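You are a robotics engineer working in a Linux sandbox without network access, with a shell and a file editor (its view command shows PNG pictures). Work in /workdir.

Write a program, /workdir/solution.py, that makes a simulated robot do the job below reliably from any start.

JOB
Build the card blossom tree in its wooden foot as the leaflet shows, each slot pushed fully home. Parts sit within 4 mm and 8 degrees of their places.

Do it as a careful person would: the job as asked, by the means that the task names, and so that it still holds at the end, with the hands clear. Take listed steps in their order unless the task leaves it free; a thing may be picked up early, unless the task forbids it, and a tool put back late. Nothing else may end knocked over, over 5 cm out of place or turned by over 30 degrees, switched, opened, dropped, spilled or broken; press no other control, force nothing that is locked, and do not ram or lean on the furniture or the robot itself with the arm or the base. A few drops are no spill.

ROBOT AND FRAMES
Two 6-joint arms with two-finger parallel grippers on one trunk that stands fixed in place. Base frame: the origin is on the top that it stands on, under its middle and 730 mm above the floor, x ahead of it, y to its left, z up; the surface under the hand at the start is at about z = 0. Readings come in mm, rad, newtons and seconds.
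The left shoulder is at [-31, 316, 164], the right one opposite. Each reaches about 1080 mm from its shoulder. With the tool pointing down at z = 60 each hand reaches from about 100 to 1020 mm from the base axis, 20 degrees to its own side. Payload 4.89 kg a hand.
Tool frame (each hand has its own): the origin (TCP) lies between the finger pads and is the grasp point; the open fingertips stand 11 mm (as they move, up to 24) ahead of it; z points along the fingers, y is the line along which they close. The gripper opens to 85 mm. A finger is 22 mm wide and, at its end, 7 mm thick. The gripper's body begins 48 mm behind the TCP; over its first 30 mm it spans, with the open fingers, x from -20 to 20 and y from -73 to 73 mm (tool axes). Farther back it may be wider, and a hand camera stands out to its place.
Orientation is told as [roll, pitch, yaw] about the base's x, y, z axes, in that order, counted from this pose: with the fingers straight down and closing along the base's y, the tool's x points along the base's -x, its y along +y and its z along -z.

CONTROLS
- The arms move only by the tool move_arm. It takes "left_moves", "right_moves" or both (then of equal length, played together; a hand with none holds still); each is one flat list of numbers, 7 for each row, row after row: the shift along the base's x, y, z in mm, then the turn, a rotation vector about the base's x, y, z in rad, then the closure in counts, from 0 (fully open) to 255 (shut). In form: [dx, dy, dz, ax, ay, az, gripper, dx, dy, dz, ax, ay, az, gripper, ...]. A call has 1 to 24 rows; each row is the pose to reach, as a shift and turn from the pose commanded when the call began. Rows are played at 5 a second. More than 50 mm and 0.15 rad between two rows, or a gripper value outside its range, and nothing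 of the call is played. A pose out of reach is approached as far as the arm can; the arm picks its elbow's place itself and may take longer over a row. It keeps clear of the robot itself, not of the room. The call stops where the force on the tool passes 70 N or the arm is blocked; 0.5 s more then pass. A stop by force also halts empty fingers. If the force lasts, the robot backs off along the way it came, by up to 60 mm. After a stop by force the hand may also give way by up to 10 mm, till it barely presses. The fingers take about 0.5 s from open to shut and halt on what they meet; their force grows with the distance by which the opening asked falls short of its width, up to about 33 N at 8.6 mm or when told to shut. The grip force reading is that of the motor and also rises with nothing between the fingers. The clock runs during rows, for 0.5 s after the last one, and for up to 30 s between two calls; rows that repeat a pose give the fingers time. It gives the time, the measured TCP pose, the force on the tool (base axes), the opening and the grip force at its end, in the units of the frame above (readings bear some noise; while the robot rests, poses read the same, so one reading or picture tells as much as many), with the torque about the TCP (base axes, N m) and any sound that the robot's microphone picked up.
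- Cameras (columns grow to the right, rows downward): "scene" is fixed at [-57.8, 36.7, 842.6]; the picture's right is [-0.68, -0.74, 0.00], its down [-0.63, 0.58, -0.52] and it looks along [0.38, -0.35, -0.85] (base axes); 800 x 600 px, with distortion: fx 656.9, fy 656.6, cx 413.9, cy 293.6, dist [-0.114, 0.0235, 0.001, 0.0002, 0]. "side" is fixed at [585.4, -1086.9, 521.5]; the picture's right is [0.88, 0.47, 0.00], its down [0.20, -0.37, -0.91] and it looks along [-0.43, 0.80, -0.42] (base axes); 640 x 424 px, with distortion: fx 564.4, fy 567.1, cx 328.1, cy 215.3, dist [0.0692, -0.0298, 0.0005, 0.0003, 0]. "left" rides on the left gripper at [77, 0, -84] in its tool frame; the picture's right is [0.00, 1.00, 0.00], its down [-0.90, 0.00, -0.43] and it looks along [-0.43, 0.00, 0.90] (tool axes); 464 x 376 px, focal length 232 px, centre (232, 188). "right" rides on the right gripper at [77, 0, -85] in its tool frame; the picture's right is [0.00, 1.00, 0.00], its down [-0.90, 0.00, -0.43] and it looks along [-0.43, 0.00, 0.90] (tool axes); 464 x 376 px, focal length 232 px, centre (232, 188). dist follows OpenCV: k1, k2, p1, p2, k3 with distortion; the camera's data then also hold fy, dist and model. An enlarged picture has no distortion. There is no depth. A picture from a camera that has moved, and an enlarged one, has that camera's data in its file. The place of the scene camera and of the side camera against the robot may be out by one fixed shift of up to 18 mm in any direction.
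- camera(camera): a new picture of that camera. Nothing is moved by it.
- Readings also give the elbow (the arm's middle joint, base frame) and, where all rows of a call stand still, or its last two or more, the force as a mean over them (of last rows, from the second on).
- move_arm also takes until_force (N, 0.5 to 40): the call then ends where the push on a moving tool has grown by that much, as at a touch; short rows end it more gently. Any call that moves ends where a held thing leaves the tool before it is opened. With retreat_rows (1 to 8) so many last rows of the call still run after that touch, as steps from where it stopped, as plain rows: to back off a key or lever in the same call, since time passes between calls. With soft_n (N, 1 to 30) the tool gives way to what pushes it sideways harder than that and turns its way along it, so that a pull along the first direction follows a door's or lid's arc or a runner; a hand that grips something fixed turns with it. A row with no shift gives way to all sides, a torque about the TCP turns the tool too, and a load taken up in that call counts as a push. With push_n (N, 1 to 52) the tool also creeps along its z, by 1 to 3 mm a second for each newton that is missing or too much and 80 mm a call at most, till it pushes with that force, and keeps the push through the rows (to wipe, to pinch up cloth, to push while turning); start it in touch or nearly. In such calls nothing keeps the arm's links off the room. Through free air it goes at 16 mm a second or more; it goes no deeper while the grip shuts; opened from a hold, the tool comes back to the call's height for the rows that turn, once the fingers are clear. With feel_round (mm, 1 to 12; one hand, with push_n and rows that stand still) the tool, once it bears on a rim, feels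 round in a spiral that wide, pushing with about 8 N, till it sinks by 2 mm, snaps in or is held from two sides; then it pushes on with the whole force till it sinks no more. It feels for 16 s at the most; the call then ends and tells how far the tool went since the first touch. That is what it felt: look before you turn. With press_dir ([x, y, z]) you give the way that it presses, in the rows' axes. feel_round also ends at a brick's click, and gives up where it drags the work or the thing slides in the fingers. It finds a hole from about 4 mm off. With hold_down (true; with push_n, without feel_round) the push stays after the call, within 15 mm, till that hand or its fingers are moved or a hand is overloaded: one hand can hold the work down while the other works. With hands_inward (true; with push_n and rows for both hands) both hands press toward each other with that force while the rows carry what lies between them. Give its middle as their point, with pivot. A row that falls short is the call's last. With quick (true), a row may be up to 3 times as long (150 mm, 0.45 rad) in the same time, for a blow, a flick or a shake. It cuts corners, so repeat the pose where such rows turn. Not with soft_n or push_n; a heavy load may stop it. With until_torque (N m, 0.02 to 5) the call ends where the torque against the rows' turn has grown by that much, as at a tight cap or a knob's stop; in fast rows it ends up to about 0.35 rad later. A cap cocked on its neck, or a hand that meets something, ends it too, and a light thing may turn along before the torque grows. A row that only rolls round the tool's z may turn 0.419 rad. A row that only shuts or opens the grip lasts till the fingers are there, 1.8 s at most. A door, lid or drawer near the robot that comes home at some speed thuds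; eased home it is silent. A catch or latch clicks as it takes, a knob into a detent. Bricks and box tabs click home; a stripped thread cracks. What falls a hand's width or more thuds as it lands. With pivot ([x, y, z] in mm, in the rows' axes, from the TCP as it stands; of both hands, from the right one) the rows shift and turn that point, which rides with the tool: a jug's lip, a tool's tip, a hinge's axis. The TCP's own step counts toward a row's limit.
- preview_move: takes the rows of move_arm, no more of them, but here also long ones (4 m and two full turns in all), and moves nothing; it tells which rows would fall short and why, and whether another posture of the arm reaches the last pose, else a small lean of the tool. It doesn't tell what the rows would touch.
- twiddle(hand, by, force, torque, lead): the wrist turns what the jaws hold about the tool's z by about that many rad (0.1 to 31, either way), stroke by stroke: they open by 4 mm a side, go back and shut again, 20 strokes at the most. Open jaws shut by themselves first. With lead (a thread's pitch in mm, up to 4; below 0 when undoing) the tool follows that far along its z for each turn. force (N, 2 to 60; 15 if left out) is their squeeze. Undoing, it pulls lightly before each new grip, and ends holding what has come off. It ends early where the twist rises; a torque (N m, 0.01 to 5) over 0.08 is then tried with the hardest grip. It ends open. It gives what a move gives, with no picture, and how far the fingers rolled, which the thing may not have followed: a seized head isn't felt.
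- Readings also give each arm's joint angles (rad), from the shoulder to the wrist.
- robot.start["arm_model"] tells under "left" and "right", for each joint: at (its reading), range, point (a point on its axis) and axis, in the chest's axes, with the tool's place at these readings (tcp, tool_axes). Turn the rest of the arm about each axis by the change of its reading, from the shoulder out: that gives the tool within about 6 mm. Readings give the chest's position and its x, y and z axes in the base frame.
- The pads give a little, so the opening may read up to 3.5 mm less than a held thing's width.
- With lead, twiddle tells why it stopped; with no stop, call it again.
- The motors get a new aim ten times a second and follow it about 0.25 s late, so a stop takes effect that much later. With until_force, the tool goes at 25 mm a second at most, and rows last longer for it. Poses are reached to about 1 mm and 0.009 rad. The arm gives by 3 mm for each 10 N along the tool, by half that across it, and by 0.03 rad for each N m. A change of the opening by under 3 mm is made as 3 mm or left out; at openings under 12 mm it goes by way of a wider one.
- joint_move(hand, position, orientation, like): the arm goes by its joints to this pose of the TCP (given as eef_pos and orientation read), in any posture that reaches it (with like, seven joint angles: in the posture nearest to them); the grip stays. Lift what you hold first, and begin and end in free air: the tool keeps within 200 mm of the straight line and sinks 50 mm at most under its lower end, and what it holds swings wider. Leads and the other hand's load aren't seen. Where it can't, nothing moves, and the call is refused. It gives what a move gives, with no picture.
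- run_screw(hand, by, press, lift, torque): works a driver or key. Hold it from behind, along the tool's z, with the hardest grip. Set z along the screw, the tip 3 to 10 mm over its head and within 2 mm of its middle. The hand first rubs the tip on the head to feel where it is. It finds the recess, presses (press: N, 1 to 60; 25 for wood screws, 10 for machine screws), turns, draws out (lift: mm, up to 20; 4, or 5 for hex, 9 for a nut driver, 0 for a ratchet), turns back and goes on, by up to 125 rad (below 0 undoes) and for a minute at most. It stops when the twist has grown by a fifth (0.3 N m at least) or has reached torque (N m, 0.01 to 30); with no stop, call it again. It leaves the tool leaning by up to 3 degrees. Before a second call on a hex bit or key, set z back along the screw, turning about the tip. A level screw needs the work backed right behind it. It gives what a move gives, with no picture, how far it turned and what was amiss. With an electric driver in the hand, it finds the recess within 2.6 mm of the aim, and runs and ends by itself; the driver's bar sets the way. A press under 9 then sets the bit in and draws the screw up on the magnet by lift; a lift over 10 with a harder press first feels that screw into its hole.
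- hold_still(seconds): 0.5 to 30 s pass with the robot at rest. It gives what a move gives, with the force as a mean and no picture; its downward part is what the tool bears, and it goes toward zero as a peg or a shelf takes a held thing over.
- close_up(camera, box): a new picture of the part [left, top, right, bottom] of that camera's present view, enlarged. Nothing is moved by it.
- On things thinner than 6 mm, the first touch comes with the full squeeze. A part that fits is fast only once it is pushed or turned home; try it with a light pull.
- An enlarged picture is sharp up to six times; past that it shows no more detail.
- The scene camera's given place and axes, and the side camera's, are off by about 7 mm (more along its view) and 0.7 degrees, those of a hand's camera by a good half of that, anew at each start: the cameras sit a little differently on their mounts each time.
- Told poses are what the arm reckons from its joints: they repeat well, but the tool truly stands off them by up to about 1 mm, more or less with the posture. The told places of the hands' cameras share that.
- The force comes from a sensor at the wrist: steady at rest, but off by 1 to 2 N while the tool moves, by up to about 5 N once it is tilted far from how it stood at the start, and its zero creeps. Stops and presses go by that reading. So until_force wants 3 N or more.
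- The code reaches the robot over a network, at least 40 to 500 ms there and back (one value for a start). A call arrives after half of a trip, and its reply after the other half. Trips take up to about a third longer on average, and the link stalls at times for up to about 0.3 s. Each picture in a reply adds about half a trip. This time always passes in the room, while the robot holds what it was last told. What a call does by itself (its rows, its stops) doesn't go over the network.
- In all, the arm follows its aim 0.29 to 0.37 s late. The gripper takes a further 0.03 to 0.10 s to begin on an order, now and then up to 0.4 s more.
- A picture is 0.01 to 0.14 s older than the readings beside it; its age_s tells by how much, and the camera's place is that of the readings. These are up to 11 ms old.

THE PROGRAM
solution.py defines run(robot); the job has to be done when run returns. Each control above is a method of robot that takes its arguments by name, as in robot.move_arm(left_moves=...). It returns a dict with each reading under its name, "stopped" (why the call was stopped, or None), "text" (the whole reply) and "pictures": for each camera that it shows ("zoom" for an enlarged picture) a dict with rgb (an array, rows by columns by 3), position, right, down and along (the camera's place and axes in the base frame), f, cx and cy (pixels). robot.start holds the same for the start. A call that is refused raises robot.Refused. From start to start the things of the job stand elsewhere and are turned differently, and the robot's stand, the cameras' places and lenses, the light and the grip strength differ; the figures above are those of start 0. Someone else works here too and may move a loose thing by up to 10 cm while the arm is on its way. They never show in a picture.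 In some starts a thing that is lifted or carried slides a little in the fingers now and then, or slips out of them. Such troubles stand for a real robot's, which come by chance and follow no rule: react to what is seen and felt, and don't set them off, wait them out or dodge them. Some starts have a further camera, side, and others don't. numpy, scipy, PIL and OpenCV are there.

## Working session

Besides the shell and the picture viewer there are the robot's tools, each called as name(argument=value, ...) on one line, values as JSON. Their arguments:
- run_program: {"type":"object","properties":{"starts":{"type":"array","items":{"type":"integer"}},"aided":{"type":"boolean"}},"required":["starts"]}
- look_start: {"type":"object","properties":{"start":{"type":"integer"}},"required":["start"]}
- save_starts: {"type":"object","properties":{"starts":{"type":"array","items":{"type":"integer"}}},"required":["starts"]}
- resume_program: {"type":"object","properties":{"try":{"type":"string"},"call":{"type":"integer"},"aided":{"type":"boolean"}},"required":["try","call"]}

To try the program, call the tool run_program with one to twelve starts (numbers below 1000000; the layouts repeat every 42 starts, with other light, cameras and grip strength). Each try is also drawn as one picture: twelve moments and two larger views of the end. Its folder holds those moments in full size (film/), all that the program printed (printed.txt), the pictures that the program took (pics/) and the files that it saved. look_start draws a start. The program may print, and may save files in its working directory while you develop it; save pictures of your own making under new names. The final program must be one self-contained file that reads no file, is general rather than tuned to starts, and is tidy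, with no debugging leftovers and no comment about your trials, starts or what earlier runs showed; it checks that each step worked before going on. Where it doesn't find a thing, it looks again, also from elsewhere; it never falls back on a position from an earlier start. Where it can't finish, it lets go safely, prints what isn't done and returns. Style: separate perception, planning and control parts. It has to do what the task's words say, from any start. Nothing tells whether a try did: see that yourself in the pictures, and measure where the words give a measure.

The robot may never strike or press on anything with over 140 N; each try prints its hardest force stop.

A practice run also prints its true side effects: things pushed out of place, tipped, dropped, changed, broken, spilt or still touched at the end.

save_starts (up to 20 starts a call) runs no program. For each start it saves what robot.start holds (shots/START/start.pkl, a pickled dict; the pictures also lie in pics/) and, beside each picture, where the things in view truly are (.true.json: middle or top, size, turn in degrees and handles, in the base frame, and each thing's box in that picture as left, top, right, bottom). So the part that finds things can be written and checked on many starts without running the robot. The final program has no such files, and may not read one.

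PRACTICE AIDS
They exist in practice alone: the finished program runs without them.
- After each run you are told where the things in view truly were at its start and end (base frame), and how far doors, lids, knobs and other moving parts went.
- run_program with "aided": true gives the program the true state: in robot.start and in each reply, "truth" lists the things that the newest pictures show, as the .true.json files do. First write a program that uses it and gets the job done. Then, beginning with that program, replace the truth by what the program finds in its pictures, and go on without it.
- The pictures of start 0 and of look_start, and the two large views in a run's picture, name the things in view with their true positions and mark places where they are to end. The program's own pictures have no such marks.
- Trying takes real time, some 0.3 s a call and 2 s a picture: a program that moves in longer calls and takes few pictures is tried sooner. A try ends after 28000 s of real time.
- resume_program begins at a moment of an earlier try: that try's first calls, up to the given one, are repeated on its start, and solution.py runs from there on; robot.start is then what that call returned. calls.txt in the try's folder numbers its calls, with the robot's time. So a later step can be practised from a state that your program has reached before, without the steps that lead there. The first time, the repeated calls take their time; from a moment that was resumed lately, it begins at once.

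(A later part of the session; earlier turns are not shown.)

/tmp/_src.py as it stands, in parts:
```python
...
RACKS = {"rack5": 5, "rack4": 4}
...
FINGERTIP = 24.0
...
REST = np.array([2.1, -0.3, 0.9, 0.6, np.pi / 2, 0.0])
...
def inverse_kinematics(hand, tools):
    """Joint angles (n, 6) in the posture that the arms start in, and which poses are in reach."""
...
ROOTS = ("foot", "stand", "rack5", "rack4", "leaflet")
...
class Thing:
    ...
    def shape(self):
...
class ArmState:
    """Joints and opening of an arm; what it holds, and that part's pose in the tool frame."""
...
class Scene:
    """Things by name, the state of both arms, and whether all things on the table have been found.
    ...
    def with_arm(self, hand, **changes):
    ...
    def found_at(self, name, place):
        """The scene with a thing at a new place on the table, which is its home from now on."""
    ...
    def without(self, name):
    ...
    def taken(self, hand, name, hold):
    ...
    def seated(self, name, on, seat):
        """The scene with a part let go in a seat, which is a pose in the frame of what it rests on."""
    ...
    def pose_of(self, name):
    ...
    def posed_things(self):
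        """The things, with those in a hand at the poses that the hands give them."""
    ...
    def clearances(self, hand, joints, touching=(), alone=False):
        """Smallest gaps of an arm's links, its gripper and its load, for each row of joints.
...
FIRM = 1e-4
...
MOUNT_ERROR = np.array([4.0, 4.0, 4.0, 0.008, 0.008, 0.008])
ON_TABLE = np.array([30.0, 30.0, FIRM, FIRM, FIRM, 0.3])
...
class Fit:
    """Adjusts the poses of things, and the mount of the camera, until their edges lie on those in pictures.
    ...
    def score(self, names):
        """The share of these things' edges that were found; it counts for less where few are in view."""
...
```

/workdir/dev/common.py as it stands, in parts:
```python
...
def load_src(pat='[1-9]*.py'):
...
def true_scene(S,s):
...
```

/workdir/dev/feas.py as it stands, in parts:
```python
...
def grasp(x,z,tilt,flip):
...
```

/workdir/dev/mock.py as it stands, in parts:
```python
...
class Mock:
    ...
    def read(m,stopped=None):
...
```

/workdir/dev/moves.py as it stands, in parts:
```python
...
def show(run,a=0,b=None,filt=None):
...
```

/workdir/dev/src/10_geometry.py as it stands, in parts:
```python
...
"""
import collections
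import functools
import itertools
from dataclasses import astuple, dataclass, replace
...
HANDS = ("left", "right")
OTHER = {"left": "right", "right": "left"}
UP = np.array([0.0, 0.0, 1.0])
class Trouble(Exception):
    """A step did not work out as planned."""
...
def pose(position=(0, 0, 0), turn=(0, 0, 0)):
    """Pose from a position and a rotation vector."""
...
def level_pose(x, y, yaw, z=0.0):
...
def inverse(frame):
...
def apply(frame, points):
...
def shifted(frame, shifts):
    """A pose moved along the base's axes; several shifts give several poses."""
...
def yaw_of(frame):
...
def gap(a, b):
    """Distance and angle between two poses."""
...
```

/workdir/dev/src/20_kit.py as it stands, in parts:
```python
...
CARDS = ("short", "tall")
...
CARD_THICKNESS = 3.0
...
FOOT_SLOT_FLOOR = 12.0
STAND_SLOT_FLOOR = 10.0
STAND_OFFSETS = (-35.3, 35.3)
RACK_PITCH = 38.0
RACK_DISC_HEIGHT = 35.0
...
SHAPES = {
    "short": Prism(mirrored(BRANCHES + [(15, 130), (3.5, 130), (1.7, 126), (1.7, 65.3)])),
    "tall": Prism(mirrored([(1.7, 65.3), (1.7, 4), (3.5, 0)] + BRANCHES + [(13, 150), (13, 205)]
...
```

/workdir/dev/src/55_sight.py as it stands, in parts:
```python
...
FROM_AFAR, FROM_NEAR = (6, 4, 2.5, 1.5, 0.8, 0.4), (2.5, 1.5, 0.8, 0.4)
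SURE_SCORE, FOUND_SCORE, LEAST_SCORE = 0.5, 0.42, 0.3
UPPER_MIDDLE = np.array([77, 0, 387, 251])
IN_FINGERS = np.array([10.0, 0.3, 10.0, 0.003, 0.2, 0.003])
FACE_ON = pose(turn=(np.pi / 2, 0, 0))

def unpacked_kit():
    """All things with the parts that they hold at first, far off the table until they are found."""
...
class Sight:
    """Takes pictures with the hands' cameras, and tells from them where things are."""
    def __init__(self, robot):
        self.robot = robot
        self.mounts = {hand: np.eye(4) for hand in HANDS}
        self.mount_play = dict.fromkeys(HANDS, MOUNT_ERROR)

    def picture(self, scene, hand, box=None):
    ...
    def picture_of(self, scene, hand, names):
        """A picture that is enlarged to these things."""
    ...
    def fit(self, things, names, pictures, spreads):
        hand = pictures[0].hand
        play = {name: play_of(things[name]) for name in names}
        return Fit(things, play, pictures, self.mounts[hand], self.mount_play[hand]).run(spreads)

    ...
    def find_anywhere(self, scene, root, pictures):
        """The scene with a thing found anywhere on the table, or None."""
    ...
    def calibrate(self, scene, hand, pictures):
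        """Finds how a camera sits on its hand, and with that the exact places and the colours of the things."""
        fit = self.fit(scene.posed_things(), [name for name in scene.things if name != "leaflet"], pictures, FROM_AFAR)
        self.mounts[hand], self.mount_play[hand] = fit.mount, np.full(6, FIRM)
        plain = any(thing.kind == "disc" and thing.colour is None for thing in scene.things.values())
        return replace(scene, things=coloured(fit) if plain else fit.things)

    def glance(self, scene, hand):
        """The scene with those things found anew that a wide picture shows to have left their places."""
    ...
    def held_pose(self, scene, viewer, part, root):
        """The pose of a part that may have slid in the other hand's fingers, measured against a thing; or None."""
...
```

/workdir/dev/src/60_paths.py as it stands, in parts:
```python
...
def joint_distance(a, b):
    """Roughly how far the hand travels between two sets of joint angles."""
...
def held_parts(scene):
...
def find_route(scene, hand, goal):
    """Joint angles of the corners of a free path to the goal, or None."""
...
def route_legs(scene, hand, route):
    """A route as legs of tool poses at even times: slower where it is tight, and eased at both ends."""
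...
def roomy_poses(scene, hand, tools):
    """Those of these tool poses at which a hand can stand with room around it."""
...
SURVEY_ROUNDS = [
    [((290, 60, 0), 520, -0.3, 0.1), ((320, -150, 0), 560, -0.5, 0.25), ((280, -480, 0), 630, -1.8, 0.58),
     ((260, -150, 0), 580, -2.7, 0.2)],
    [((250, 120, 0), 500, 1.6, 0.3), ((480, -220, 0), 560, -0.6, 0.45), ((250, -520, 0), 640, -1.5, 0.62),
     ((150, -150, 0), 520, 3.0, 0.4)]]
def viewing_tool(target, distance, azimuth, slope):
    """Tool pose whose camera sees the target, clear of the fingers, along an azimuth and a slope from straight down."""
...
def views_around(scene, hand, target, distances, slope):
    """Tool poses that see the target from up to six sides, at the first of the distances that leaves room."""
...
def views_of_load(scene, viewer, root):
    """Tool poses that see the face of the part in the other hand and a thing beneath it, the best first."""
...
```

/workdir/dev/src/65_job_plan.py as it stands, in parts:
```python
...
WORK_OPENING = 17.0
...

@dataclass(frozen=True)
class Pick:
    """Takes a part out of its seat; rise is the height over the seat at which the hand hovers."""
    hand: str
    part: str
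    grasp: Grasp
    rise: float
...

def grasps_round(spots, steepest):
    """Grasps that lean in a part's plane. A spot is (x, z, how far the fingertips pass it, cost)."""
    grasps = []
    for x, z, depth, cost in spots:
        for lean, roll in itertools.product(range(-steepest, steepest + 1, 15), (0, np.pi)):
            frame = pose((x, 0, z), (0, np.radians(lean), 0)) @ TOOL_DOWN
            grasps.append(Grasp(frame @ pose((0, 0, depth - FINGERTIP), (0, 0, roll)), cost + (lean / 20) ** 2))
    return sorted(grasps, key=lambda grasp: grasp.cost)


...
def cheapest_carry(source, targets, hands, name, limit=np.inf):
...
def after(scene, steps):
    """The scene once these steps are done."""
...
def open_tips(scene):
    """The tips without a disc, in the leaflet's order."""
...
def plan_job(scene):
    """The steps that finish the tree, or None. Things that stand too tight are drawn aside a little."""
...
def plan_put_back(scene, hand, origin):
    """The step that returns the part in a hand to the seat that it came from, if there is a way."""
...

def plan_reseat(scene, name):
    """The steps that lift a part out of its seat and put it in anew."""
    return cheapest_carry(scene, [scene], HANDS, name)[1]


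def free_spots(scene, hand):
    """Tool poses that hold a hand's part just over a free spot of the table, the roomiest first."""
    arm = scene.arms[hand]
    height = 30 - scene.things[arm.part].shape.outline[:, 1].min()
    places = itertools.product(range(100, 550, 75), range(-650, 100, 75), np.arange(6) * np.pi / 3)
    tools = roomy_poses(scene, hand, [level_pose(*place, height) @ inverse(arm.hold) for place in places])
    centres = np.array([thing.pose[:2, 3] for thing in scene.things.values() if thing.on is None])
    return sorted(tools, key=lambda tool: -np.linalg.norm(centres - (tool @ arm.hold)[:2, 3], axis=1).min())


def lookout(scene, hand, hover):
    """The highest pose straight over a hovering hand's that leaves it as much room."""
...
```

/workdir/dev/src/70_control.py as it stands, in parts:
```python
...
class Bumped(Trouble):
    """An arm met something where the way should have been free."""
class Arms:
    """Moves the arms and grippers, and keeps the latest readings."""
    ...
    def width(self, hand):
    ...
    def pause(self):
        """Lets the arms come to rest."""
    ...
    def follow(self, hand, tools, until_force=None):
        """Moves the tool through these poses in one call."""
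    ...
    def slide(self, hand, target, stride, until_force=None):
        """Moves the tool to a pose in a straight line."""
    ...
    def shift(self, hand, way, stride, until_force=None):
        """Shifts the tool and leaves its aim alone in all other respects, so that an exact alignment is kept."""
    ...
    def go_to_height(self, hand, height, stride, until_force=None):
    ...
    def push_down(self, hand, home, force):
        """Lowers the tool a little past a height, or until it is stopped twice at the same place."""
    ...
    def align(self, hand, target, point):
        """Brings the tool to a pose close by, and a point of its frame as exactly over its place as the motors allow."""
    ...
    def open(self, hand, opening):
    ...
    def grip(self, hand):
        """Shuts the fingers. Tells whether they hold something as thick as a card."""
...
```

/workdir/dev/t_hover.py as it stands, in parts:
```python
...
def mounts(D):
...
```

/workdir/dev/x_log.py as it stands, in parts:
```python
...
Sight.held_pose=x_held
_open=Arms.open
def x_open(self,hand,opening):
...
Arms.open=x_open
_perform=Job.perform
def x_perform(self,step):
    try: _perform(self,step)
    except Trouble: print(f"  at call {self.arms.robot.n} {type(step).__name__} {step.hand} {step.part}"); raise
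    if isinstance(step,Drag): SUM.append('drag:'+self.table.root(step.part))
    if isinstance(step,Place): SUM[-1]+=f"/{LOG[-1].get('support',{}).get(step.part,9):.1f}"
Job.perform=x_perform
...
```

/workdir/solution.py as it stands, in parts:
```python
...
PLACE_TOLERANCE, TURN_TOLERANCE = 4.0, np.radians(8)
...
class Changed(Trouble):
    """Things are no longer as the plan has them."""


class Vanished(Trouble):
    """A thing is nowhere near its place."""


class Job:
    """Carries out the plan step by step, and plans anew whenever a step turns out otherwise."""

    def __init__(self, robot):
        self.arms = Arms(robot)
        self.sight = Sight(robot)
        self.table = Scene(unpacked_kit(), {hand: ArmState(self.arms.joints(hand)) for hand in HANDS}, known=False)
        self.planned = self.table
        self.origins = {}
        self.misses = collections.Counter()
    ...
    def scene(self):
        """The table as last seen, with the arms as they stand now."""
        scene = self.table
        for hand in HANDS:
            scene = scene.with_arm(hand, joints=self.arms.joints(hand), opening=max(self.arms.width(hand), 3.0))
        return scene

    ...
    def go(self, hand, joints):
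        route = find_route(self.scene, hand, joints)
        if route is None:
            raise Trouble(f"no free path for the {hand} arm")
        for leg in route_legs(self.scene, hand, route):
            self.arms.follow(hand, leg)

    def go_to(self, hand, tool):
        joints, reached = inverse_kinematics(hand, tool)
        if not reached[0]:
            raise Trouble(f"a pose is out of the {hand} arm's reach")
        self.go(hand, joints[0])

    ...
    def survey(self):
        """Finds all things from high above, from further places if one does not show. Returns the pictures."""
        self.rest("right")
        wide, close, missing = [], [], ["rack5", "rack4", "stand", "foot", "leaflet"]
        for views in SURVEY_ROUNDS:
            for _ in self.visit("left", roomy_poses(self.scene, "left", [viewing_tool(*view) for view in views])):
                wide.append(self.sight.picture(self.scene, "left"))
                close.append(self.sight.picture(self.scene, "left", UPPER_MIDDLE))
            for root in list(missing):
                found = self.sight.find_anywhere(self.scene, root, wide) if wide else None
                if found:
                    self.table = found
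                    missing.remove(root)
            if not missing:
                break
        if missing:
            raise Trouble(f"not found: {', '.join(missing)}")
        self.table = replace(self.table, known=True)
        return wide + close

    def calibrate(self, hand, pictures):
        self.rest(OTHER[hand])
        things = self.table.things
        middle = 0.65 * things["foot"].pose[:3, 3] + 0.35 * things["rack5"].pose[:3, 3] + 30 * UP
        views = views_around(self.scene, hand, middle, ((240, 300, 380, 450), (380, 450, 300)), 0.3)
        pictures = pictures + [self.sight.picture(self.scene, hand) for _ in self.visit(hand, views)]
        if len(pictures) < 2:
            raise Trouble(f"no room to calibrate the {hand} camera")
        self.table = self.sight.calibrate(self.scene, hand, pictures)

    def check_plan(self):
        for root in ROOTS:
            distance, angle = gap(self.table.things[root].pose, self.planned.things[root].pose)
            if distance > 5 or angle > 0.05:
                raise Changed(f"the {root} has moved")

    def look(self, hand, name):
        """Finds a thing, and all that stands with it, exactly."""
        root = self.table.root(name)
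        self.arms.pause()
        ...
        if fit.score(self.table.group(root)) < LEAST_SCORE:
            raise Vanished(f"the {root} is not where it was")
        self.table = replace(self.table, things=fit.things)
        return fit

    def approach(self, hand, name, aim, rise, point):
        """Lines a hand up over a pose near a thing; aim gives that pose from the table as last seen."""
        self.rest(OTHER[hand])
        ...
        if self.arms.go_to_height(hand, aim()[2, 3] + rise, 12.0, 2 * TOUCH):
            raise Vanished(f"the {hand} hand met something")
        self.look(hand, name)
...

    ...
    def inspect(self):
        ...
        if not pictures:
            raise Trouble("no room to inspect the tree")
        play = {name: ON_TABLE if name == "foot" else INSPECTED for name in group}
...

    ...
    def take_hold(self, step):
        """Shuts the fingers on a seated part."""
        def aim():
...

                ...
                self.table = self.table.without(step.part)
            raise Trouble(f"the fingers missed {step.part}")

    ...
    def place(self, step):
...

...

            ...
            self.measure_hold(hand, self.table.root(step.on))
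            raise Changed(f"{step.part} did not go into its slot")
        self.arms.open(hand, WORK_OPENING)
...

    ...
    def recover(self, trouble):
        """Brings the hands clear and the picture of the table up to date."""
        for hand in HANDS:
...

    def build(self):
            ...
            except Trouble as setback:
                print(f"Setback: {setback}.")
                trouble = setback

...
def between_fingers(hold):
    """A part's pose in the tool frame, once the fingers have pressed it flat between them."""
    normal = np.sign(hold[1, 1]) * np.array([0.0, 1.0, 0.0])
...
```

```bash
cd /workdir/dev; python - <<'E'
p='src/65_job_plan.py'; s=open(p).read()
s=s.replace('''def grasps_round(''','''@dataclass(frozen=True)
class Press(Pick):
    """Grips a part that sits badly and pushes it home."""


def grasps_round(''',1)
a=s.index('def plan_reseat'); b=s.index('def free_spots')
s=s[:a]+'''def plan_press(scene, name):
    """The step that pushes a part home, if there is a way."""
    return [Press(pick.hand, name, pick.grasp, pick.rise) for pick in cheapest_carry(scene, [scene], HANDS, name)[1][:1]]


def mating_pose(scene, step):
    """Where to set a part down. The tall card meets both the foot and the short card, which has some play in it."""
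    seat = scene.things[step.on].pose @ step.seat
    if (step.part, step.on) != ("tall", "foot"):
        return seat
    crossing = (0, 0, CROSSING_HEIGHT)
    return shifted(seat, (apply(scene.things["short"].pose, crossing) - apply(seat, crossing)) * (0.5, 0.5, 0))


'''+s[b:]
open(p,'w').write(s)
p='src/20_kit.py'; s=open(p).read()
s=s.replace("STAND_SLOT_FLOOR = 10.0\n","STAND_SLOT_FLOOR = 10.0\nCROSSING_HEIGHT = 65.3\n").replace("(1.7, 65.3)","(1.7, CROSSING_HEIGHT)")
open(p,'w').write(s)
E
cat > src/80_job.py <<'E'


# ======================================================================================
# Control: the job
# ======================================================================================

MOST_SETBACKS = 25
MOST_MISSES = 4
TIGHT_ROOM = (4.0, 0.5, 0.5)
LIGHT_PUSH, FIRM_PUSH = 3.5, 10.0
ENGAGED, NEARLY_HOME = 7.0, 2.5


class Changed(Trouble):
    """Things are no longer as the plan has them."""


class Vanished(Trouble):
    """A thing is nowhere near its place."""


class Stuck(Exception):
    """The job cannot be finished."""


def push_for(thing):
    """How hard a part may be pushed into its slot; a firm push on a branch would rock the tree."""
    return LIGHT_PUSH if thing.kind == "disc" else FIRM_PUSH


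def between_fingers(hold):
    """A part's pose in the tool frame, once the fingers have pressed it flat between them."""
    normal = np.sign(hold[1, 1]) * np.array([0.0, 1.0, 0.0])
    result = pose(turn=np.cross(hold[:3, 1], normal)) @ hold
    result[:3, 3] = hold[:3, 3] * (1, 0, 1)
    return result


class Job:
    """Carries out the plan step by step, and plans anew whenever a step turns out otherwise."""

    def __init__(self, robot):
        self.arms = Arms(robot)
        self.sight = Sight(robot)
        self.table = Scene(unpacked_kit(), {hand: ArmState(self.arms.joints(hand)) for hand in HANDS}, known=False)
        self.planned = self.table
        self.origins = {}
        self.faults = []
        self.misses = collections.Counter()

    @property
    def scene(self):
        """The table as last seen, with the arms as they stand now."""
        scene = self.table
        for hand in HANDS:
            opening = max(self.arms.width(hand), CARD_THICKNESS)
            scene = scene.with_arm(hand, joints=self.arms.joints(hand), opening=opening)
        return scene

    # Getting about

    def go(self, hand, joints):
        route = find_route(self.scene, hand, joints)
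        if route is None:
            raise Trouble(f"no free path for the {hand} arm")
        for leg in route_legs(self.scene, hand, route):
            self.arms.follow(hand, leg)

    def go_to(self, hand, tool):
        joints, reached = inverse_kinematics(hand, tool)
        if not reached[0]:
            raise Trouble(f"a pose is out of the {hand} arm's reach")
        self.go(hand, joints[0])

    def resting(self, hand):
        return joint_distance(self.arms.joints(hand), np.r_[REST[:5], self.arms.joints(hand)[5]]) < 60

    def rest(self, hand):
        if not self.resting(hand):
            self.go(hand, np.r_[REST[:5], np.clip(self.arms.joints(hand)[5], -1.5, 1.5)])

    def visit(self, hand, tools):
        """Brings a hand to a stop at each of these poses to which there is a free path."""
        for tool in tools:
            if find_route(self.scene, hand, inverse_kinematics(hand, tool)[0][0]) is not None:
                self.go_to(hand, tool)
                self.arms.pause()
                yield tool

    # Looking

    def survey(self):
        """Finds all things from high above, from further places if one does not show. Returns the pictures."""
        self.rest("right")
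        wide, close, missing = [], [], ["rack5", "rack4", "stand", "foot", "leaflet"]
        for views in SURVEY_ROUNDS:
            for _ in self.visit("left", roomy_poses(self.scene, "left", [viewing_tool(*view) for view in views])):
                wide.append(self.sight.picture(self.scene, "left"))
                close.append(self.sight.picture(self.scene, "left", UPPER_MIDDLE))
            for root in list(missing):
                found = self.sight.find_anywhere(self.scene, root, wide) if wide else None
                if found:
                    self.table = found
                    missing.remove(root)
            if not missing:
                self.table = replace(self.table, known=True)
                return wide + close
        raise Vanished(f"not found: {', '.join(missing)}")

    def calibrate(self, hand, pictures):
        self.rest(OTHER[hand])
        things = self.table.things
        middle = 0.65 * things["foot"].pose[:3, 3] + 0.35 * things["rack5"].pose[:3, 3] + 30 * UP
        views = views_around(self.scene, hand, middle, ((240, 300, 380, 450), (380, 450, 300)), 0.3)
        pictures = pictures + [self.sight.picture(self.scene, hand) for _ in self.visit(hand, views)]
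        if len(pictures) < 2:
            raise Stuck(f"no room to calibrate the {hand} camera")
        self.table = self.sight.calibrate(self.scene, hand, pictures)

    def check_plan(self):
        for root in ROOTS:
            distance, angle = gap(self.table.things[root].pose, self.planned.things[root].pose)
            if distance > 5 or angle > 0.05:
                raise Changed(f"the {root} has moved")

    def look(self, hand, name):
        """Finds a thing, and all that stands with it, exactly."""
        root = self.table.root(name)
        self.arms.pause()
        fit = self.sight.look(self.scene, hand, root)
        if fit.score(self.table.group(root)) < SURE_SCORE:
            self.table = self.sight.glance(self.scene, hand)
            fit = self.sight.look(self.scene, hand, root)
        if fit.score(self.table.group(root)) < LEAST_SCORE:
            raise Vanished(f"the {root} is not where it was")
        self.table = replace(self.table, things=fit.things)
        return fit

    def measure_hold(self, hand, root):
        """Finds with the other hand's camera how a part sits in the fingers."""
        viewer, part = OTHER[hand], self.table.arms[hand].part
        for _ in self.visit(viewer, views_of_load(self.scene, viewer, root)[:6]):
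            found = self.sight.held_pose(self.scene, viewer, part, root)
            if found is not None:
                self.table = self.table.with_arm(hand, hold=inverse(self.arms.tool(hand)) @ found)
                return

    def inspect(self):
        """Looks at the tree from its sides, and notes the parts that do not show in their seats."""
        self.rest("right")
        group = self.table.group("foot")
        views = views_around(self.scene, "left", self.table.things["foot"].pose[:3, 3] + 120 * UP, [(300, 400, 520)], 0.8)
        pictures = [self.sight.picture_of(self.scene, "left", group) for _ in self.visit("left", views[:4])]
        if not pictures:
            raise Stuck("no room to inspect the tree")
        self.faults = self.sight.badly_seated(self.scene, pictures)

    # Steps

    def approach(self, hand, name, aim, rise, point):
        """Lines a hand up over a pose near a thing; aim gives that pose from the table as last seen."""
        self.rest(OTHER[hand])
        self.go_to(hand, lookout(self.scene, hand, shifted(aim(), rise * UP)))
        self.arms.pause()
        self.table = self.sight.glance(self.scene, hand)
        self.check_plan()
        if self.arms.go_to_height(hand, aim()[2, 3] + rise, 12.0, 8.0):
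            raise Bumped(f"the {hand} hand met something")
        self.look(hand, name)
        self.check_plan()
        self.arms.align(hand, shifted(aim(), rise * UP), point)

    def take_hold(self, step):
        """Shuts the fingers on a seated part."""
        def aim():
            return self.table.things[step.part].pose @ step.grasp.tool

        self.arms.open(step.hand, WORK_OPENING)
        self.approach(step.hand, step.part, aim, step.rise, (0, 0, FINGERTIP))
        met_something = self.arms.go_to_height(step.hand, aim()[2, 3], 4.0, 5.0)
        if met_something or not self.arms.grip(step.hand):
            self.let_go(step.hand, aim()[2, 3] + step.rise)
            self.misses[step.part] += 1
            if self.misses[step.part] >= MOST_MISSES:
                self.table = self.table.without(step.part)
            raise Trouble(f"the fingers missed {step.part}")

    def let_go(self, hand, height):
        self.arms.open(hand, WORK_OPENING)
        self.arms.go_to_height(hand, height, 9.0)

    def pick(self, step):
        self.take_hold(step)
        self.origins[step.part] = self.table.things[step.part]
        hold = inverse(self.arms.tool(step.hand)) @ self.table.things[step.part].pose
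        self.table = self.table.taken(step.hand, step.part, between_fingers(hold))
        self.arms.shift(step.hand, step.rise * UP, 7.0)

    def place(self, step):
        hand, hold, thing = step.hand, self.table.arms[step.hand].hold, self.table.things[step.part]

        def aim():
            return mating_pose(self.table, step) @ inverse(hold)

        self.approach(hand, step.on, aim, step.rise, apply(hold, (0, 0, thing.shape.outline[:, 1].min())))
        home, highest = aim()[2, 3], lookout(self.scene, hand, self.arms.tool(hand))[2, 3]
        self.arms.push_down(hand, home, push_for(thing))
        short_by = self.arms.height(hand) - home
        if short_by > ENGAGED:
            self.arms.go_to_height(hand, min(home + step.rise + min(short_by, 30), highest), 7.0)
            self.misses[step.part] += 1
            self.look(hand, step.on)
            self.measure_hold(hand, self.table.root(step.on))
            raise Changed(f"{step.part} did not go into its slot")
        self.table = self.table.seated(step.part, step.on, step.seat)
        self.let_go(hand, home + step.rise)
        if self.look(hand, step.part).support[step.part] < LEAST_SCORE or short_by > NEARLY_HOME:
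            self.inspect()
            if self.faults:
                raise Changed(f"{self.faults[0]} does not sit well")

    def press(self, step):
        self.misses[step.part] += 1
        self.take_hold(step)
        height = self.arms.height(step.hand)
        self.arms.shift(step.hand, -ENGAGED * UP, 1.45, push_for(self.table.things[step.part]))
        self.let_go(step.hand, height + step.rise)
        self.inspect()

    def drag(self, step):
        hand, root = step.hand, self.table.root(step.part)
        self.take_hold(step)
        self.arms.shift(hand, 2 * UP, 2.0)
        change = step.goal @ inverse(self.table.things[root].pose)
        before = self.arms.tool(hand)
        try:
            self.arms.slide(hand, change @ before, 3.0, FIRM_PUSH)
        finally:
            moved = self.arms.tool(hand) @ inverse(before) @ self.table.things[root].pose
            self.table = self.table.moved(root, level_pose(*moved[:2, 3], yaw_of(moved)))
        self.let_go(hand, before[2, 3] + step.rise)
        self.look(hand, root)

    def perform(self, step):
        {Pick: self.pick, Place: self.place, Drag: self.drag, Press: self.press}[type(step)](step)
        self.planned = after(self.planned, [step])

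    # The whole

    def get_ready(self):
        """Finds the things and calibrates the cameras, as far as that is still to be done."""
        pictures = [] if self.table.known else self.survey()
        for hand in HANDS:
            if hand not in self.sight.calibrated:
                self.calibrate(hand, pictures if hand == "left" else [])

    def next_steps(self):
        """The steps to take now; none once the tree is finished and inspected."""
        self.planned = self.scene
        tight = replace(self.planned, least_room=TIGHT_ROOM)
        for name in self.faults:
            steps = plan_press(tight, name) if name in tight.things and self.misses[name] < MOST_MISSES - 1 else []
            if steps:
                return steps
        hopeless = [part for part in held_parts(tight) if self.misses[part] >= MOST_MISSES]
        for scene in () if hopeless else (self.planned, tight):
            steps = plan_job(scene)
            if steps is not None:
                return steps
        for part in hopeless or held_parts(tight):
            self.misses[part] = 0
            steps = plan_put_back(tight, tight.things[part].on, self.origins[part])
            if steps:
                return steps
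        raise Stuck("there is no way to go on")

    def recover(self, trouble):
        """Brings the hands clear and the picture of the table up to date."""
        for hand in HANDS:
            part = self.table.arms[hand].part
            if part is None:
                self.arms.open(hand, WORK_OPENING)
            elif not self.arms.holding[hand]:
                self.table = self.table.seated(part, self.origins[part].on, self.origins[part].seat)
            if not isinstance(trouble, Changed) and not self.resting(hand):
                self.arms.go_to_height(hand, lookout(self.scene, hand, self.arms.tool(hand))[2, 3], 10.0)
                if self.arms.holding[hand] and isinstance(trouble, Bumped):
                    self.measure_hold(hand, "foot")
        if isinstance(trouble, (Vanished, Bumped)) and self.table.known:
            self.survey()

    def build(self):
        """Works until the tree is finished and has been inspected."""
        for hand in HANDS:
            self.arms.shift(hand, 150 * UP, 30.0)
            self.arms.open(hand, WORK_OPENING)
        trouble, inspected = None, False
        for _ in range(MOST_SETBACKS):
            try:
                if trouble:
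                    self.recover(trouble)
                trouble = None
                self.get_ready()
                steps = self.next_steps()
                if inspected and not steps:
                    return
                for step in steps:
                    self.perform(step)
                inspected = not steps
                if inspected:
                    self.inspect()
            except Trouble as setback:
                print(f"Setback: {setback}.")
                trouble = setback
        raise Stuck("there were too many setbacks")

    def set_down(self, hand):
        """Gets rid of the part in a hand: back where it came from, or else on a free spot of the table."""
        part = self.table.arms[hand].part
        self.planned = self.scene
        with contextlib.suppress(Trouble):
            for step in plan_put_back(self.planned, hand, self.origins[part]):
                self.perform(step)
        for tool in self.visit(hand, free_spots(self.scene, hand) if self.arms.holding[hand] else []):
            self.arms.shift(hand, -60 * UP, 3.0, FIRM_PUSH)
            self.table = self.table.with_arm(hand, part=None, hold=None).without(part)
            self.let_go(hand, tool[2, 3] + 60)
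            break

    def wind_up(self):
        """Leaves the hands empty and clear of the table."""
        for hand in HANDS:
            with contextlib.suppress(Trouble, Stuck):
                if self.arms.holding[hand] and self.table.arms[hand].part:
                    self.set_down(hand)
                self.arms.open(hand, WORK_OPENING)
                self.rest(hand)

    def shortcomings(self):
        things = self.table.things
        return ([f"the {card} card is not in the foot" for card in CARDS if card not in things or things[card].on != "foot"]
                + [f"a tip of the {tip.card} card lacks its {tip.colour} disc" for tip in open_tips(self.table)]
                + [f"{name} does not show in its seat" for name in self.faults])


def run(robot):
    job = Job(robot)
    try:
        job.build()
    except (Stuck, Trouble) as reason:
        print(f"Stopping: {reason}.")
    job.wind_up()
    shortcomings = job.shortcomings()
    print("Not done: " + "; ".join(shortcomings) + "." if shortcomings else "The tree is built.")
E
python - <<'E'
p='src/10_geometry.py'; s=open(p).read(); s=s.replace("import collections\n","import collections\nimport contextlib\n"); open(p,'w').write(s)
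p='src/55_sight.py'; s=open(p).read()
s=s.replace("        self.mount_play = dict.fromkeys(HANDS, MOUNT_ERROR)\n","        self.calibrated = set()\n")
s=s.replace("        return Fit(things, play, pictures, self.mounts[hand], self.mount_play[hand]).run(spreads)","        mount_play = np.full(6, FIRM) if hand in self.calibrated else MOUNT_ERROR\n        return Fit(things, play, pictures, self.mounts[hand], mount_play).run(spreads)")
s=s.replace("        self.mounts[hand], self.mount_play[hand] = fit.mount, np.full(6, FIRM)\n","        self.mounts[hand] = fit.mount\n        self.calibrated.add(hand)\n")
s=s.replace("FACE_ON =","IN_SEAT = np.array([1.0, 1.0, 4.0, 0.04, 0.04, 0.02])\nPLACE_TOLERANCE, TURN_TOLERANCE = 4.0, np.radians(8)\nFACE_ON =")
s+='''
    def badly_seated(self, scene, pictures):
        """The parts of the tree that these pictures show off their seats, or not at all."""
        parts = [name for name in scene.group("foot") if name != "foot"]
        play = {"foot": ON_TABLE, **dict.fromkeys(parts, IN_SEAT)}
        fit = Fit(scene.posed_things(), play, pictures, self.mounts[pictures[0].hand]).run(FROM_AFAR[1:])

        def sits_well(name):
            thing = fit.things[name]
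            distance, angle = gap(thing.pose, fit.things[thing.on].pose @ thing.seat)
            return fit.support[name] > LEAST_SCORE and distance < PLACE_TOLERANCE and angle < TURN_TOLERANCE

        return [name for name in parts if not sits_well(name)]
'''
open(p,'w').write(s)
p='x_log.py'; s=open(p).read()
a=s.index('_open=Arms.open'); b=s.index('_perform=')
s=s[:a]+'''_push=Arms.push_down
def x_push(self,hand,home,force):
    n=self.robot.n; _push(self,hand,home,force); SUM.append(f"{hand[0]}{self.height(hand)-home:.1f}"+'*'*((self.robot.n-n-2)//2))
Arms.push_down=x_push
_bad=Sight.badly_seated
def x_bad(self,scene,pictures):
    r=_bad(self,scene,pictures); SUM.append(f'[{len(pictures)} views {r}]'); return r
Sight.badly_seated=x_bad
'''+s[b:]
s=s.replace('''    if isinstance(step,Place): SUM[-1]+=''','''    if isinstance(step,Place) and SUM[-1][0]!='[': SUM[-1]+=''')
open(p,'w').write(s)
E
./build.sh x_log.py; cd ..; python -c "import solution"; cat dev/mock.py
```

```text
"""Kinematic stand-in for the robot: checks row limits and collisions of the program's motions."""
from common import *
import numpy as np
class Refused(Exception): pass
class Mock:
    Refused=Refused
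    def __init__(m,S,s):
        m.S=S; m.sc,m.d=true_scene(S,s); m.T={h:m.sc.tool(h) for h in S.HANDS}; m.w={h:85. for h in S.HANDS}; m.clock=0; m.calls=0; m.pics=0; m.job=None; m.worst=np.full(3,99.)
        m.start=m.read(); m.start['truth']=truth(s)
    def read(m,stopped=None):
        S=m.S; r={'stopped':stopped,'clock':m.clock,'truth':[]}
        for h in S.HANDS:
            r[h+'_eef_pos']=m.T[h][:3,3].tolist(); r[h+'_orientation']=S.Rotation.from_matrix((m.T[h]@S.TOOL_DOWN)[:3,:3]).as_euler('xyz').tolist(); r[h+'_width']=m.w[h]; r[h+'_contact_force']=[0,0,0]
        return r
    def move_arm(m,left_moves=None,right_moves=None,until_force=None):
        S=m.S; h='left' if left_moves else 'right'; rows=np.reshape(left_moves or right_moves,(-1,7)); m.calls+=1
        d=np.diff(np.r_[np.zeros((1,7)),rows],axis=0)
        if len(rows)>24 or np.linalg.norm(d[:,:3],axis=1).max()>50 or np.linalg.norm(d[:,3:6],axis=1).max()>0.15: raise Refused(f'row limit {np.linalg.norm(d[:,:3],axis=1).max()} {np.linalg.norm(d[:,3:6],axis=1).max()}')
        T0=m.T[h]; Ts=[]
        for r in rows:
            T=S.pose(T0[:3,3]+r[:3],r[3:6]); T[:3,:3]=T[:3,:3]@T0[:3,:3]; Ts.append(T)
        q,ok=S.inverse_kinematics(h,Ts)
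        if not ok.all(): print('   ill-posed rows',h,q[~ok][0].round(2))
        m.T[h]=Ts[-1]; m.w[h]=max(85*(1-rows[-1,6]/255),2.5); m.clock+=len(rows)*0.2+0.7
        return m.read()
    def camera(m,camera):
        m.pics+=1; r=m.read(); r['pictures']={camera:None,'zoom':None}; return r
    def close_up(m,camera,box): return m.camera(camera)
if __name__=='__main__':
    import importlib.util,io,contextlib
    spec=importlib.util.spec_from_file_location('S','/workdir/solution.py'); S=importlib.util.module_from_spec(spec); sys.modules['S']=S; spec.loader.exec_module(S)
    os.chdir('/tmp')
    for s in map(int,sys.argv[1:]):
        m=Mock(S,s); t=time.time(); o=io.StringIO()
        with contextlib.redirect_stdout(o):
            try: S.run(m)
            except Exception as e:
                import traceback; print('trouble EXC',repr(e)); sys.stderr.write(traceback.format_exc()[-700:])
        L=o.getvalue().split('\n')
        print(s,'calls',m.calls,'pics',m.pics,'clock',round(m.clock),'real',round(time.time()-t),'inserts',o.getvalue().count('in '),[l[-90:] for l in L if any(k in l for k in('trouble','ill-','no plan','Error'))][:3],[l for l in L if l.startswith('calib')],flush=True)
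```

```bash
cd /workdir/dev; export OMP_NUM_THREADS=1 OPENBLAS_NUM_THREADS=1; cat > mock.py <<'E'
"""Kinematic stand-in for the robot with perfect sight: checks routes, row limits and clearances."""
from common import *
import numpy as np, types
class Refused(Exception): pass
class Mock:
    Refused=Refused
    def __init__(m,S,s,change=None):
        m.S=S; m.sc,m.d=true_scene(S,s); m.T={h:m.sc.tool(h) for h in S.HANDS}; m.w={h:85. for h in S.HANDS}; m.clock=0; m.calls=0; m.pics=0; m.job=None; m.worst=np.full(3,99.); m.where=['']*3
        if change: m.sc=change(m.sc)
        m.start=m.read()
    def read(m,stopped=None):
        S=m.S; r={'stopped':stopped,'clock':m.clock,'text':''}
        for h in S.HANDS:
            r[h+'_eef_pos']=m.T[h][:3,3].tolist(); r[h+'_orientation']=S.Rotation.from_matrix((m.T[h]@S.TOOL_DOWN)[:3,:3]).as_euler('xyz').tolist(); r[h+'_width']=m.w[h]; r[h+'_contact_force']=[0,0,0]
        return r
    def hold_still(m,seconds): m.clock+=seconds+.5; m.calls+=1; return m.read()
    def move_arm(m,left_moves=None,right_moves=None,until_force=None):
        S=m.S; h='left' if left_moves else 'right'; rows=np.reshape(left_moves or right_moves,(-1,7)); m.calls+=1
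        d=np.diff(np.r_[np.zeros((1,7)),rows],axis=0)
        if len(rows)>24 or np.linalg.norm(d[:,:3],axis=1).max()>50 or np.linalg.norm(d[:,3:6],axis=1).max()>0.15: raise Refused(f'row limit {np.linalg.norm(d[:,:3],axis=1).max()} {np.linalg.norm(d[:,3:6],axis=1).max()}')
        T0=m.T[h]; Ts=[]
        for r in rows:
            T=S.pose(T0[:3,3]+r[:3],r[3:6]); T[:3,:3]=T[:3,:3]@T0[:3,:3]; Ts.append(T)
        q,ok=S.inverse_kinematics(h,Ts)
        by=[f.f_code.co_name for f,_ in __import__('traceback').walk_stack(None)][:6]
        if not ok.all() and m.calls>4: print('   ill-posed rows',h,q[~ok][0].round(2),by)
        if 'go' in by:
            sc=m.job.scene
            if not sc.known: sc=S.replace(m.sc,arms=sc.arms)
            g=np.array(sc.clearances(h,q)).min(1)
            for i in range(3):
                if g[i]<m.worst[i]: m.worst[i]=g[i]; m.where[i]=h[0]+str(m.calls)
        m.T[h]=Ts[-1]; m.w[h]=max(85*(1-rows[-1,6]/255),2.5); m.clock+=len(rows)*0.2+0.7
        return m.read()
def perfect(S,m):
    class Sight:
        def __init__(s,r): s.calibrated=set()
        def picture(s,*a): m.pics+=1
        picture_of=picture
        def find_anywhere(s,scene,root,p): return scene.found_at(root,m.sc.things[root].pose) if not scene.known else scene
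        def calibrate(s,scene,hand,p):
            s.calibrated.add(hand); print('calib',hand[0],len(p)); T=dict(scene.things)
            for r in S.RACKS:
                for i in range(S.RACKS[r]): n=f'disc {i+1} of {r}'; T[n]=S.replace(T[n],colour=m.sc.things[f'{r}.{i}'].colour)
            return S.replace(scene,things=T)
        def glance(s,scene,hand): m.pics+=1; return scene
        def look(s,scene,hand,root): m.pics+=1; return types.SimpleNamespace(score=lambda g:0.7,things=scene.things,support=dict.fromkeys(scene.things,0.7))
        def held_pose(s,scene,v,part,root): return scene.pose_of(part)
        def badly_seated(s,scene,p): print('calib i',len(p)); return []
    S.Sight=Sight
    if not hasattr(S,'_init'): S._init=S.Job.__init__
    def init(self,r): S._init(self,r); m.job=self
    S.Job.__init__=init
def go(S,s,change=None,tag=''):
    import io,contextlib,traceback
    m=Mock(S,s,change); perfect(S,m); t=time.time(); o=io.StringIO()
    with contextlib.redirect_stdout(o):
        try: S.run(m)
        except Exception as e: print('EXC',traceback.format_exc()[-500:])
    L=o.getvalue().strip().split('\n')
    print(s,tag,'calls',m.calls,'clock',round(m.clock),'real',round(time.time()-t),m.worst.round(),*[l[6:].replace(' ','') for l in L if l.startswith('calib')],[l[-110:] for l in L if not l.startswith('calib') and 'is built' not in l][:4] or '',flush=True)
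if __name__=='__main__':
    S=load_src()
    for s in map(int,sys.argv[1:]): go(S,s)
E
(timeout 570 python mock.py $(seq 0 21) > /tmp/p1.txt &  timeout 570 python mock.py $(seq 22 35) $(seq 37 41) > /tmp/p2.txt; wait); cat /tmp/p1.txt /tmp/p2.txt | cut -c1-300
```

```text
0  calls 323 clock 650 real 21 [ 15.  -1. -16.] l14 r6 i3 
1  calls 306 clock 615 real 15 [ 22.  -1. -16.] l14 r6 i3 
2  calls 318 clock 623 real 21 [ 16.  -1. -16.] l14 r6 i4 
3  calls 303 clock 610 real 12 [ 25.  -1. -16.] l14 r6 i4 
4  calls 320 clock 640 real 17 [ 19.  -1. -16.] l14 r6 i4 
5  calls 309 clock 588 real 17 [ 32.  -1. -16.] l14 r6 i3 
6  calls 303 clock 615 real 14 [  8.  -1. -16.] l14 r6 i3 
7  calls 310 clock 631 real 13 [ 24.  -1. -16.] l14 r6 i3 
8  calls 326 clock 649 real 48 [  8.  -1. -16.] l14 r6 i3 
9  calls 307 clock 626 real 14 [ 33.  -1. -16.] l14 r6 i4 
10  calls 296 clock 576 real 13 [ 18.  -1. -16.] l14 r6 i4 
11  calls 307 clock 622 real 11 [ 36.  -1. -16.] l14 r6 i4 
12  calls 298 clock 589 real 8 [ 12.  -1. -16.] l14 r6 i3 
13  calls 296 clock 577 real 13 [ 35.  -1. -16.] l14 r6 i4 
14  calls 294 clock 587 real 13 [ 18.  -1. -16.] l14 r6 i4 
15  calls 307 clock 617 real 14 [ 24.  -1. -16.] l14 r6 i4 
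16  calls 305 clock 612 real 16 [ -5. -21. -16.] l14 r6 i4 
17  calls 301 clock 606 real 10 [ 36.  -1. -16.] l14 r6 i4 
18  calls 303 clock 602 real 16 [ 22.  -1. -16.] l14 r6 i4 
19  calls 310 clock 639 real 11 [ 23.  -1. -15.] l14 r6 i4 
20  calls 314 clock 663 real 31 [ 11.  -1. -16.] l11 r6 i3 
21  calls 305 clock 609 real 12 [ 37.  -1. -16.] l14 r6 i4 
22  calls 297 clock 590 real 36 [  2. -14. -16.] l14 r6 i4 
23  calls 323 clock 649 real 43 [  8.  -1. -15.] l14 r6 i4 
24  calls 323 clock 640 real 30 [ 17.  -1. -16.] l14 r6 i4 
25  calls 304 clock 612 real 12 [ 26.  -1. -16.] l14 r6 i3 
26  calls 309 clock 630 real 13 [ 11.  -1. -16.] l14 r6 i3 
27  calls 312 clock 610 real 15 [ 15.  -1. -16.] l14 r6 i3 
28  calls 295 clock 587 real 14 [ 14.  -1. -16.] l14 r6 i4 
29  calls 298 clock 589 real 12 [ 36.  -1. -16.] l14 r6 i3 
30  calls 301 clock 594 real 12 [ 36.  -1. -16.] l14 r6 i4 
31  calls 334 clock 666 real 32 [  9.  -1. -15.] l14 r6 i3 
32  calls 309 clock 633 real 12 [ 11.  -1. -16.] l14 r6 i4 
33  calls 320 clock 635 real 14 [ 25.  -1. -16.] l14 r6 i3 
34  calls 297 clock 580 real 14 [ 36.  -1. -16.] l14 r6 i4 
35  calls 301 clock 596 real 80 [ 10.  -1. -16.] l14 r6 i4 
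37  calls 313 clock 607 real 12 [ 17.  -1. -16.] l14 r6 i3 
38  calls 305 clock 622 real 11 [ 36.  -1. -16.] l14 r6 i4 
39  calls 300 clock 598 real 13 [ 20.  -1. -15.] l14 r6 i4 
40  calls 328 clock 681 real 37 [  9.  -1. -16.] l14 r6 i3 
41  calls 303 clock 594 real 9 [ 23.  -1. -16.] l14 r6 i4 
```

```bash
cd /workdir; wc -l dev/src/*.py; ls dev
```

```text
   101 dev/src/10_geometry.py
   186 dev/src/20_kit.py
   144 dev/src/30_robot.py
   187 dev/src/40_scene.py
   264 dev/src/50_edges.py
   167 dev/src/55_sight.py
   183 dev/src/60_paths.py
   420 dev/src/65_job_plan.py
   138 dev/src/70_control.py
   354 dev/src/80_job.py
  2144 total
build.sh
common.py
feas.py
lib0.py
mock.py
mont.py
moves.py
outline.py
src
stub_aided.py
t_cal.py
t_cover.py
t_find.py
t_head.py
t_hover.py
t_kin.py
t_leaf.py
t_map.py
t_mask.py
t_plan.py
t_shape.py
t_survey.py
t_views.py
t_why.py
topview.py
util.py
v2.py
vis.py
x_log.py
x_prev.py
x_prev_an.py
x_prev_an2.py
x_prev_an3.py
x_prev_an4.py
x_prev_an5.py
x_prev_an6.py
x_prev_chk.py
x_probe.py
x_settle.py
```

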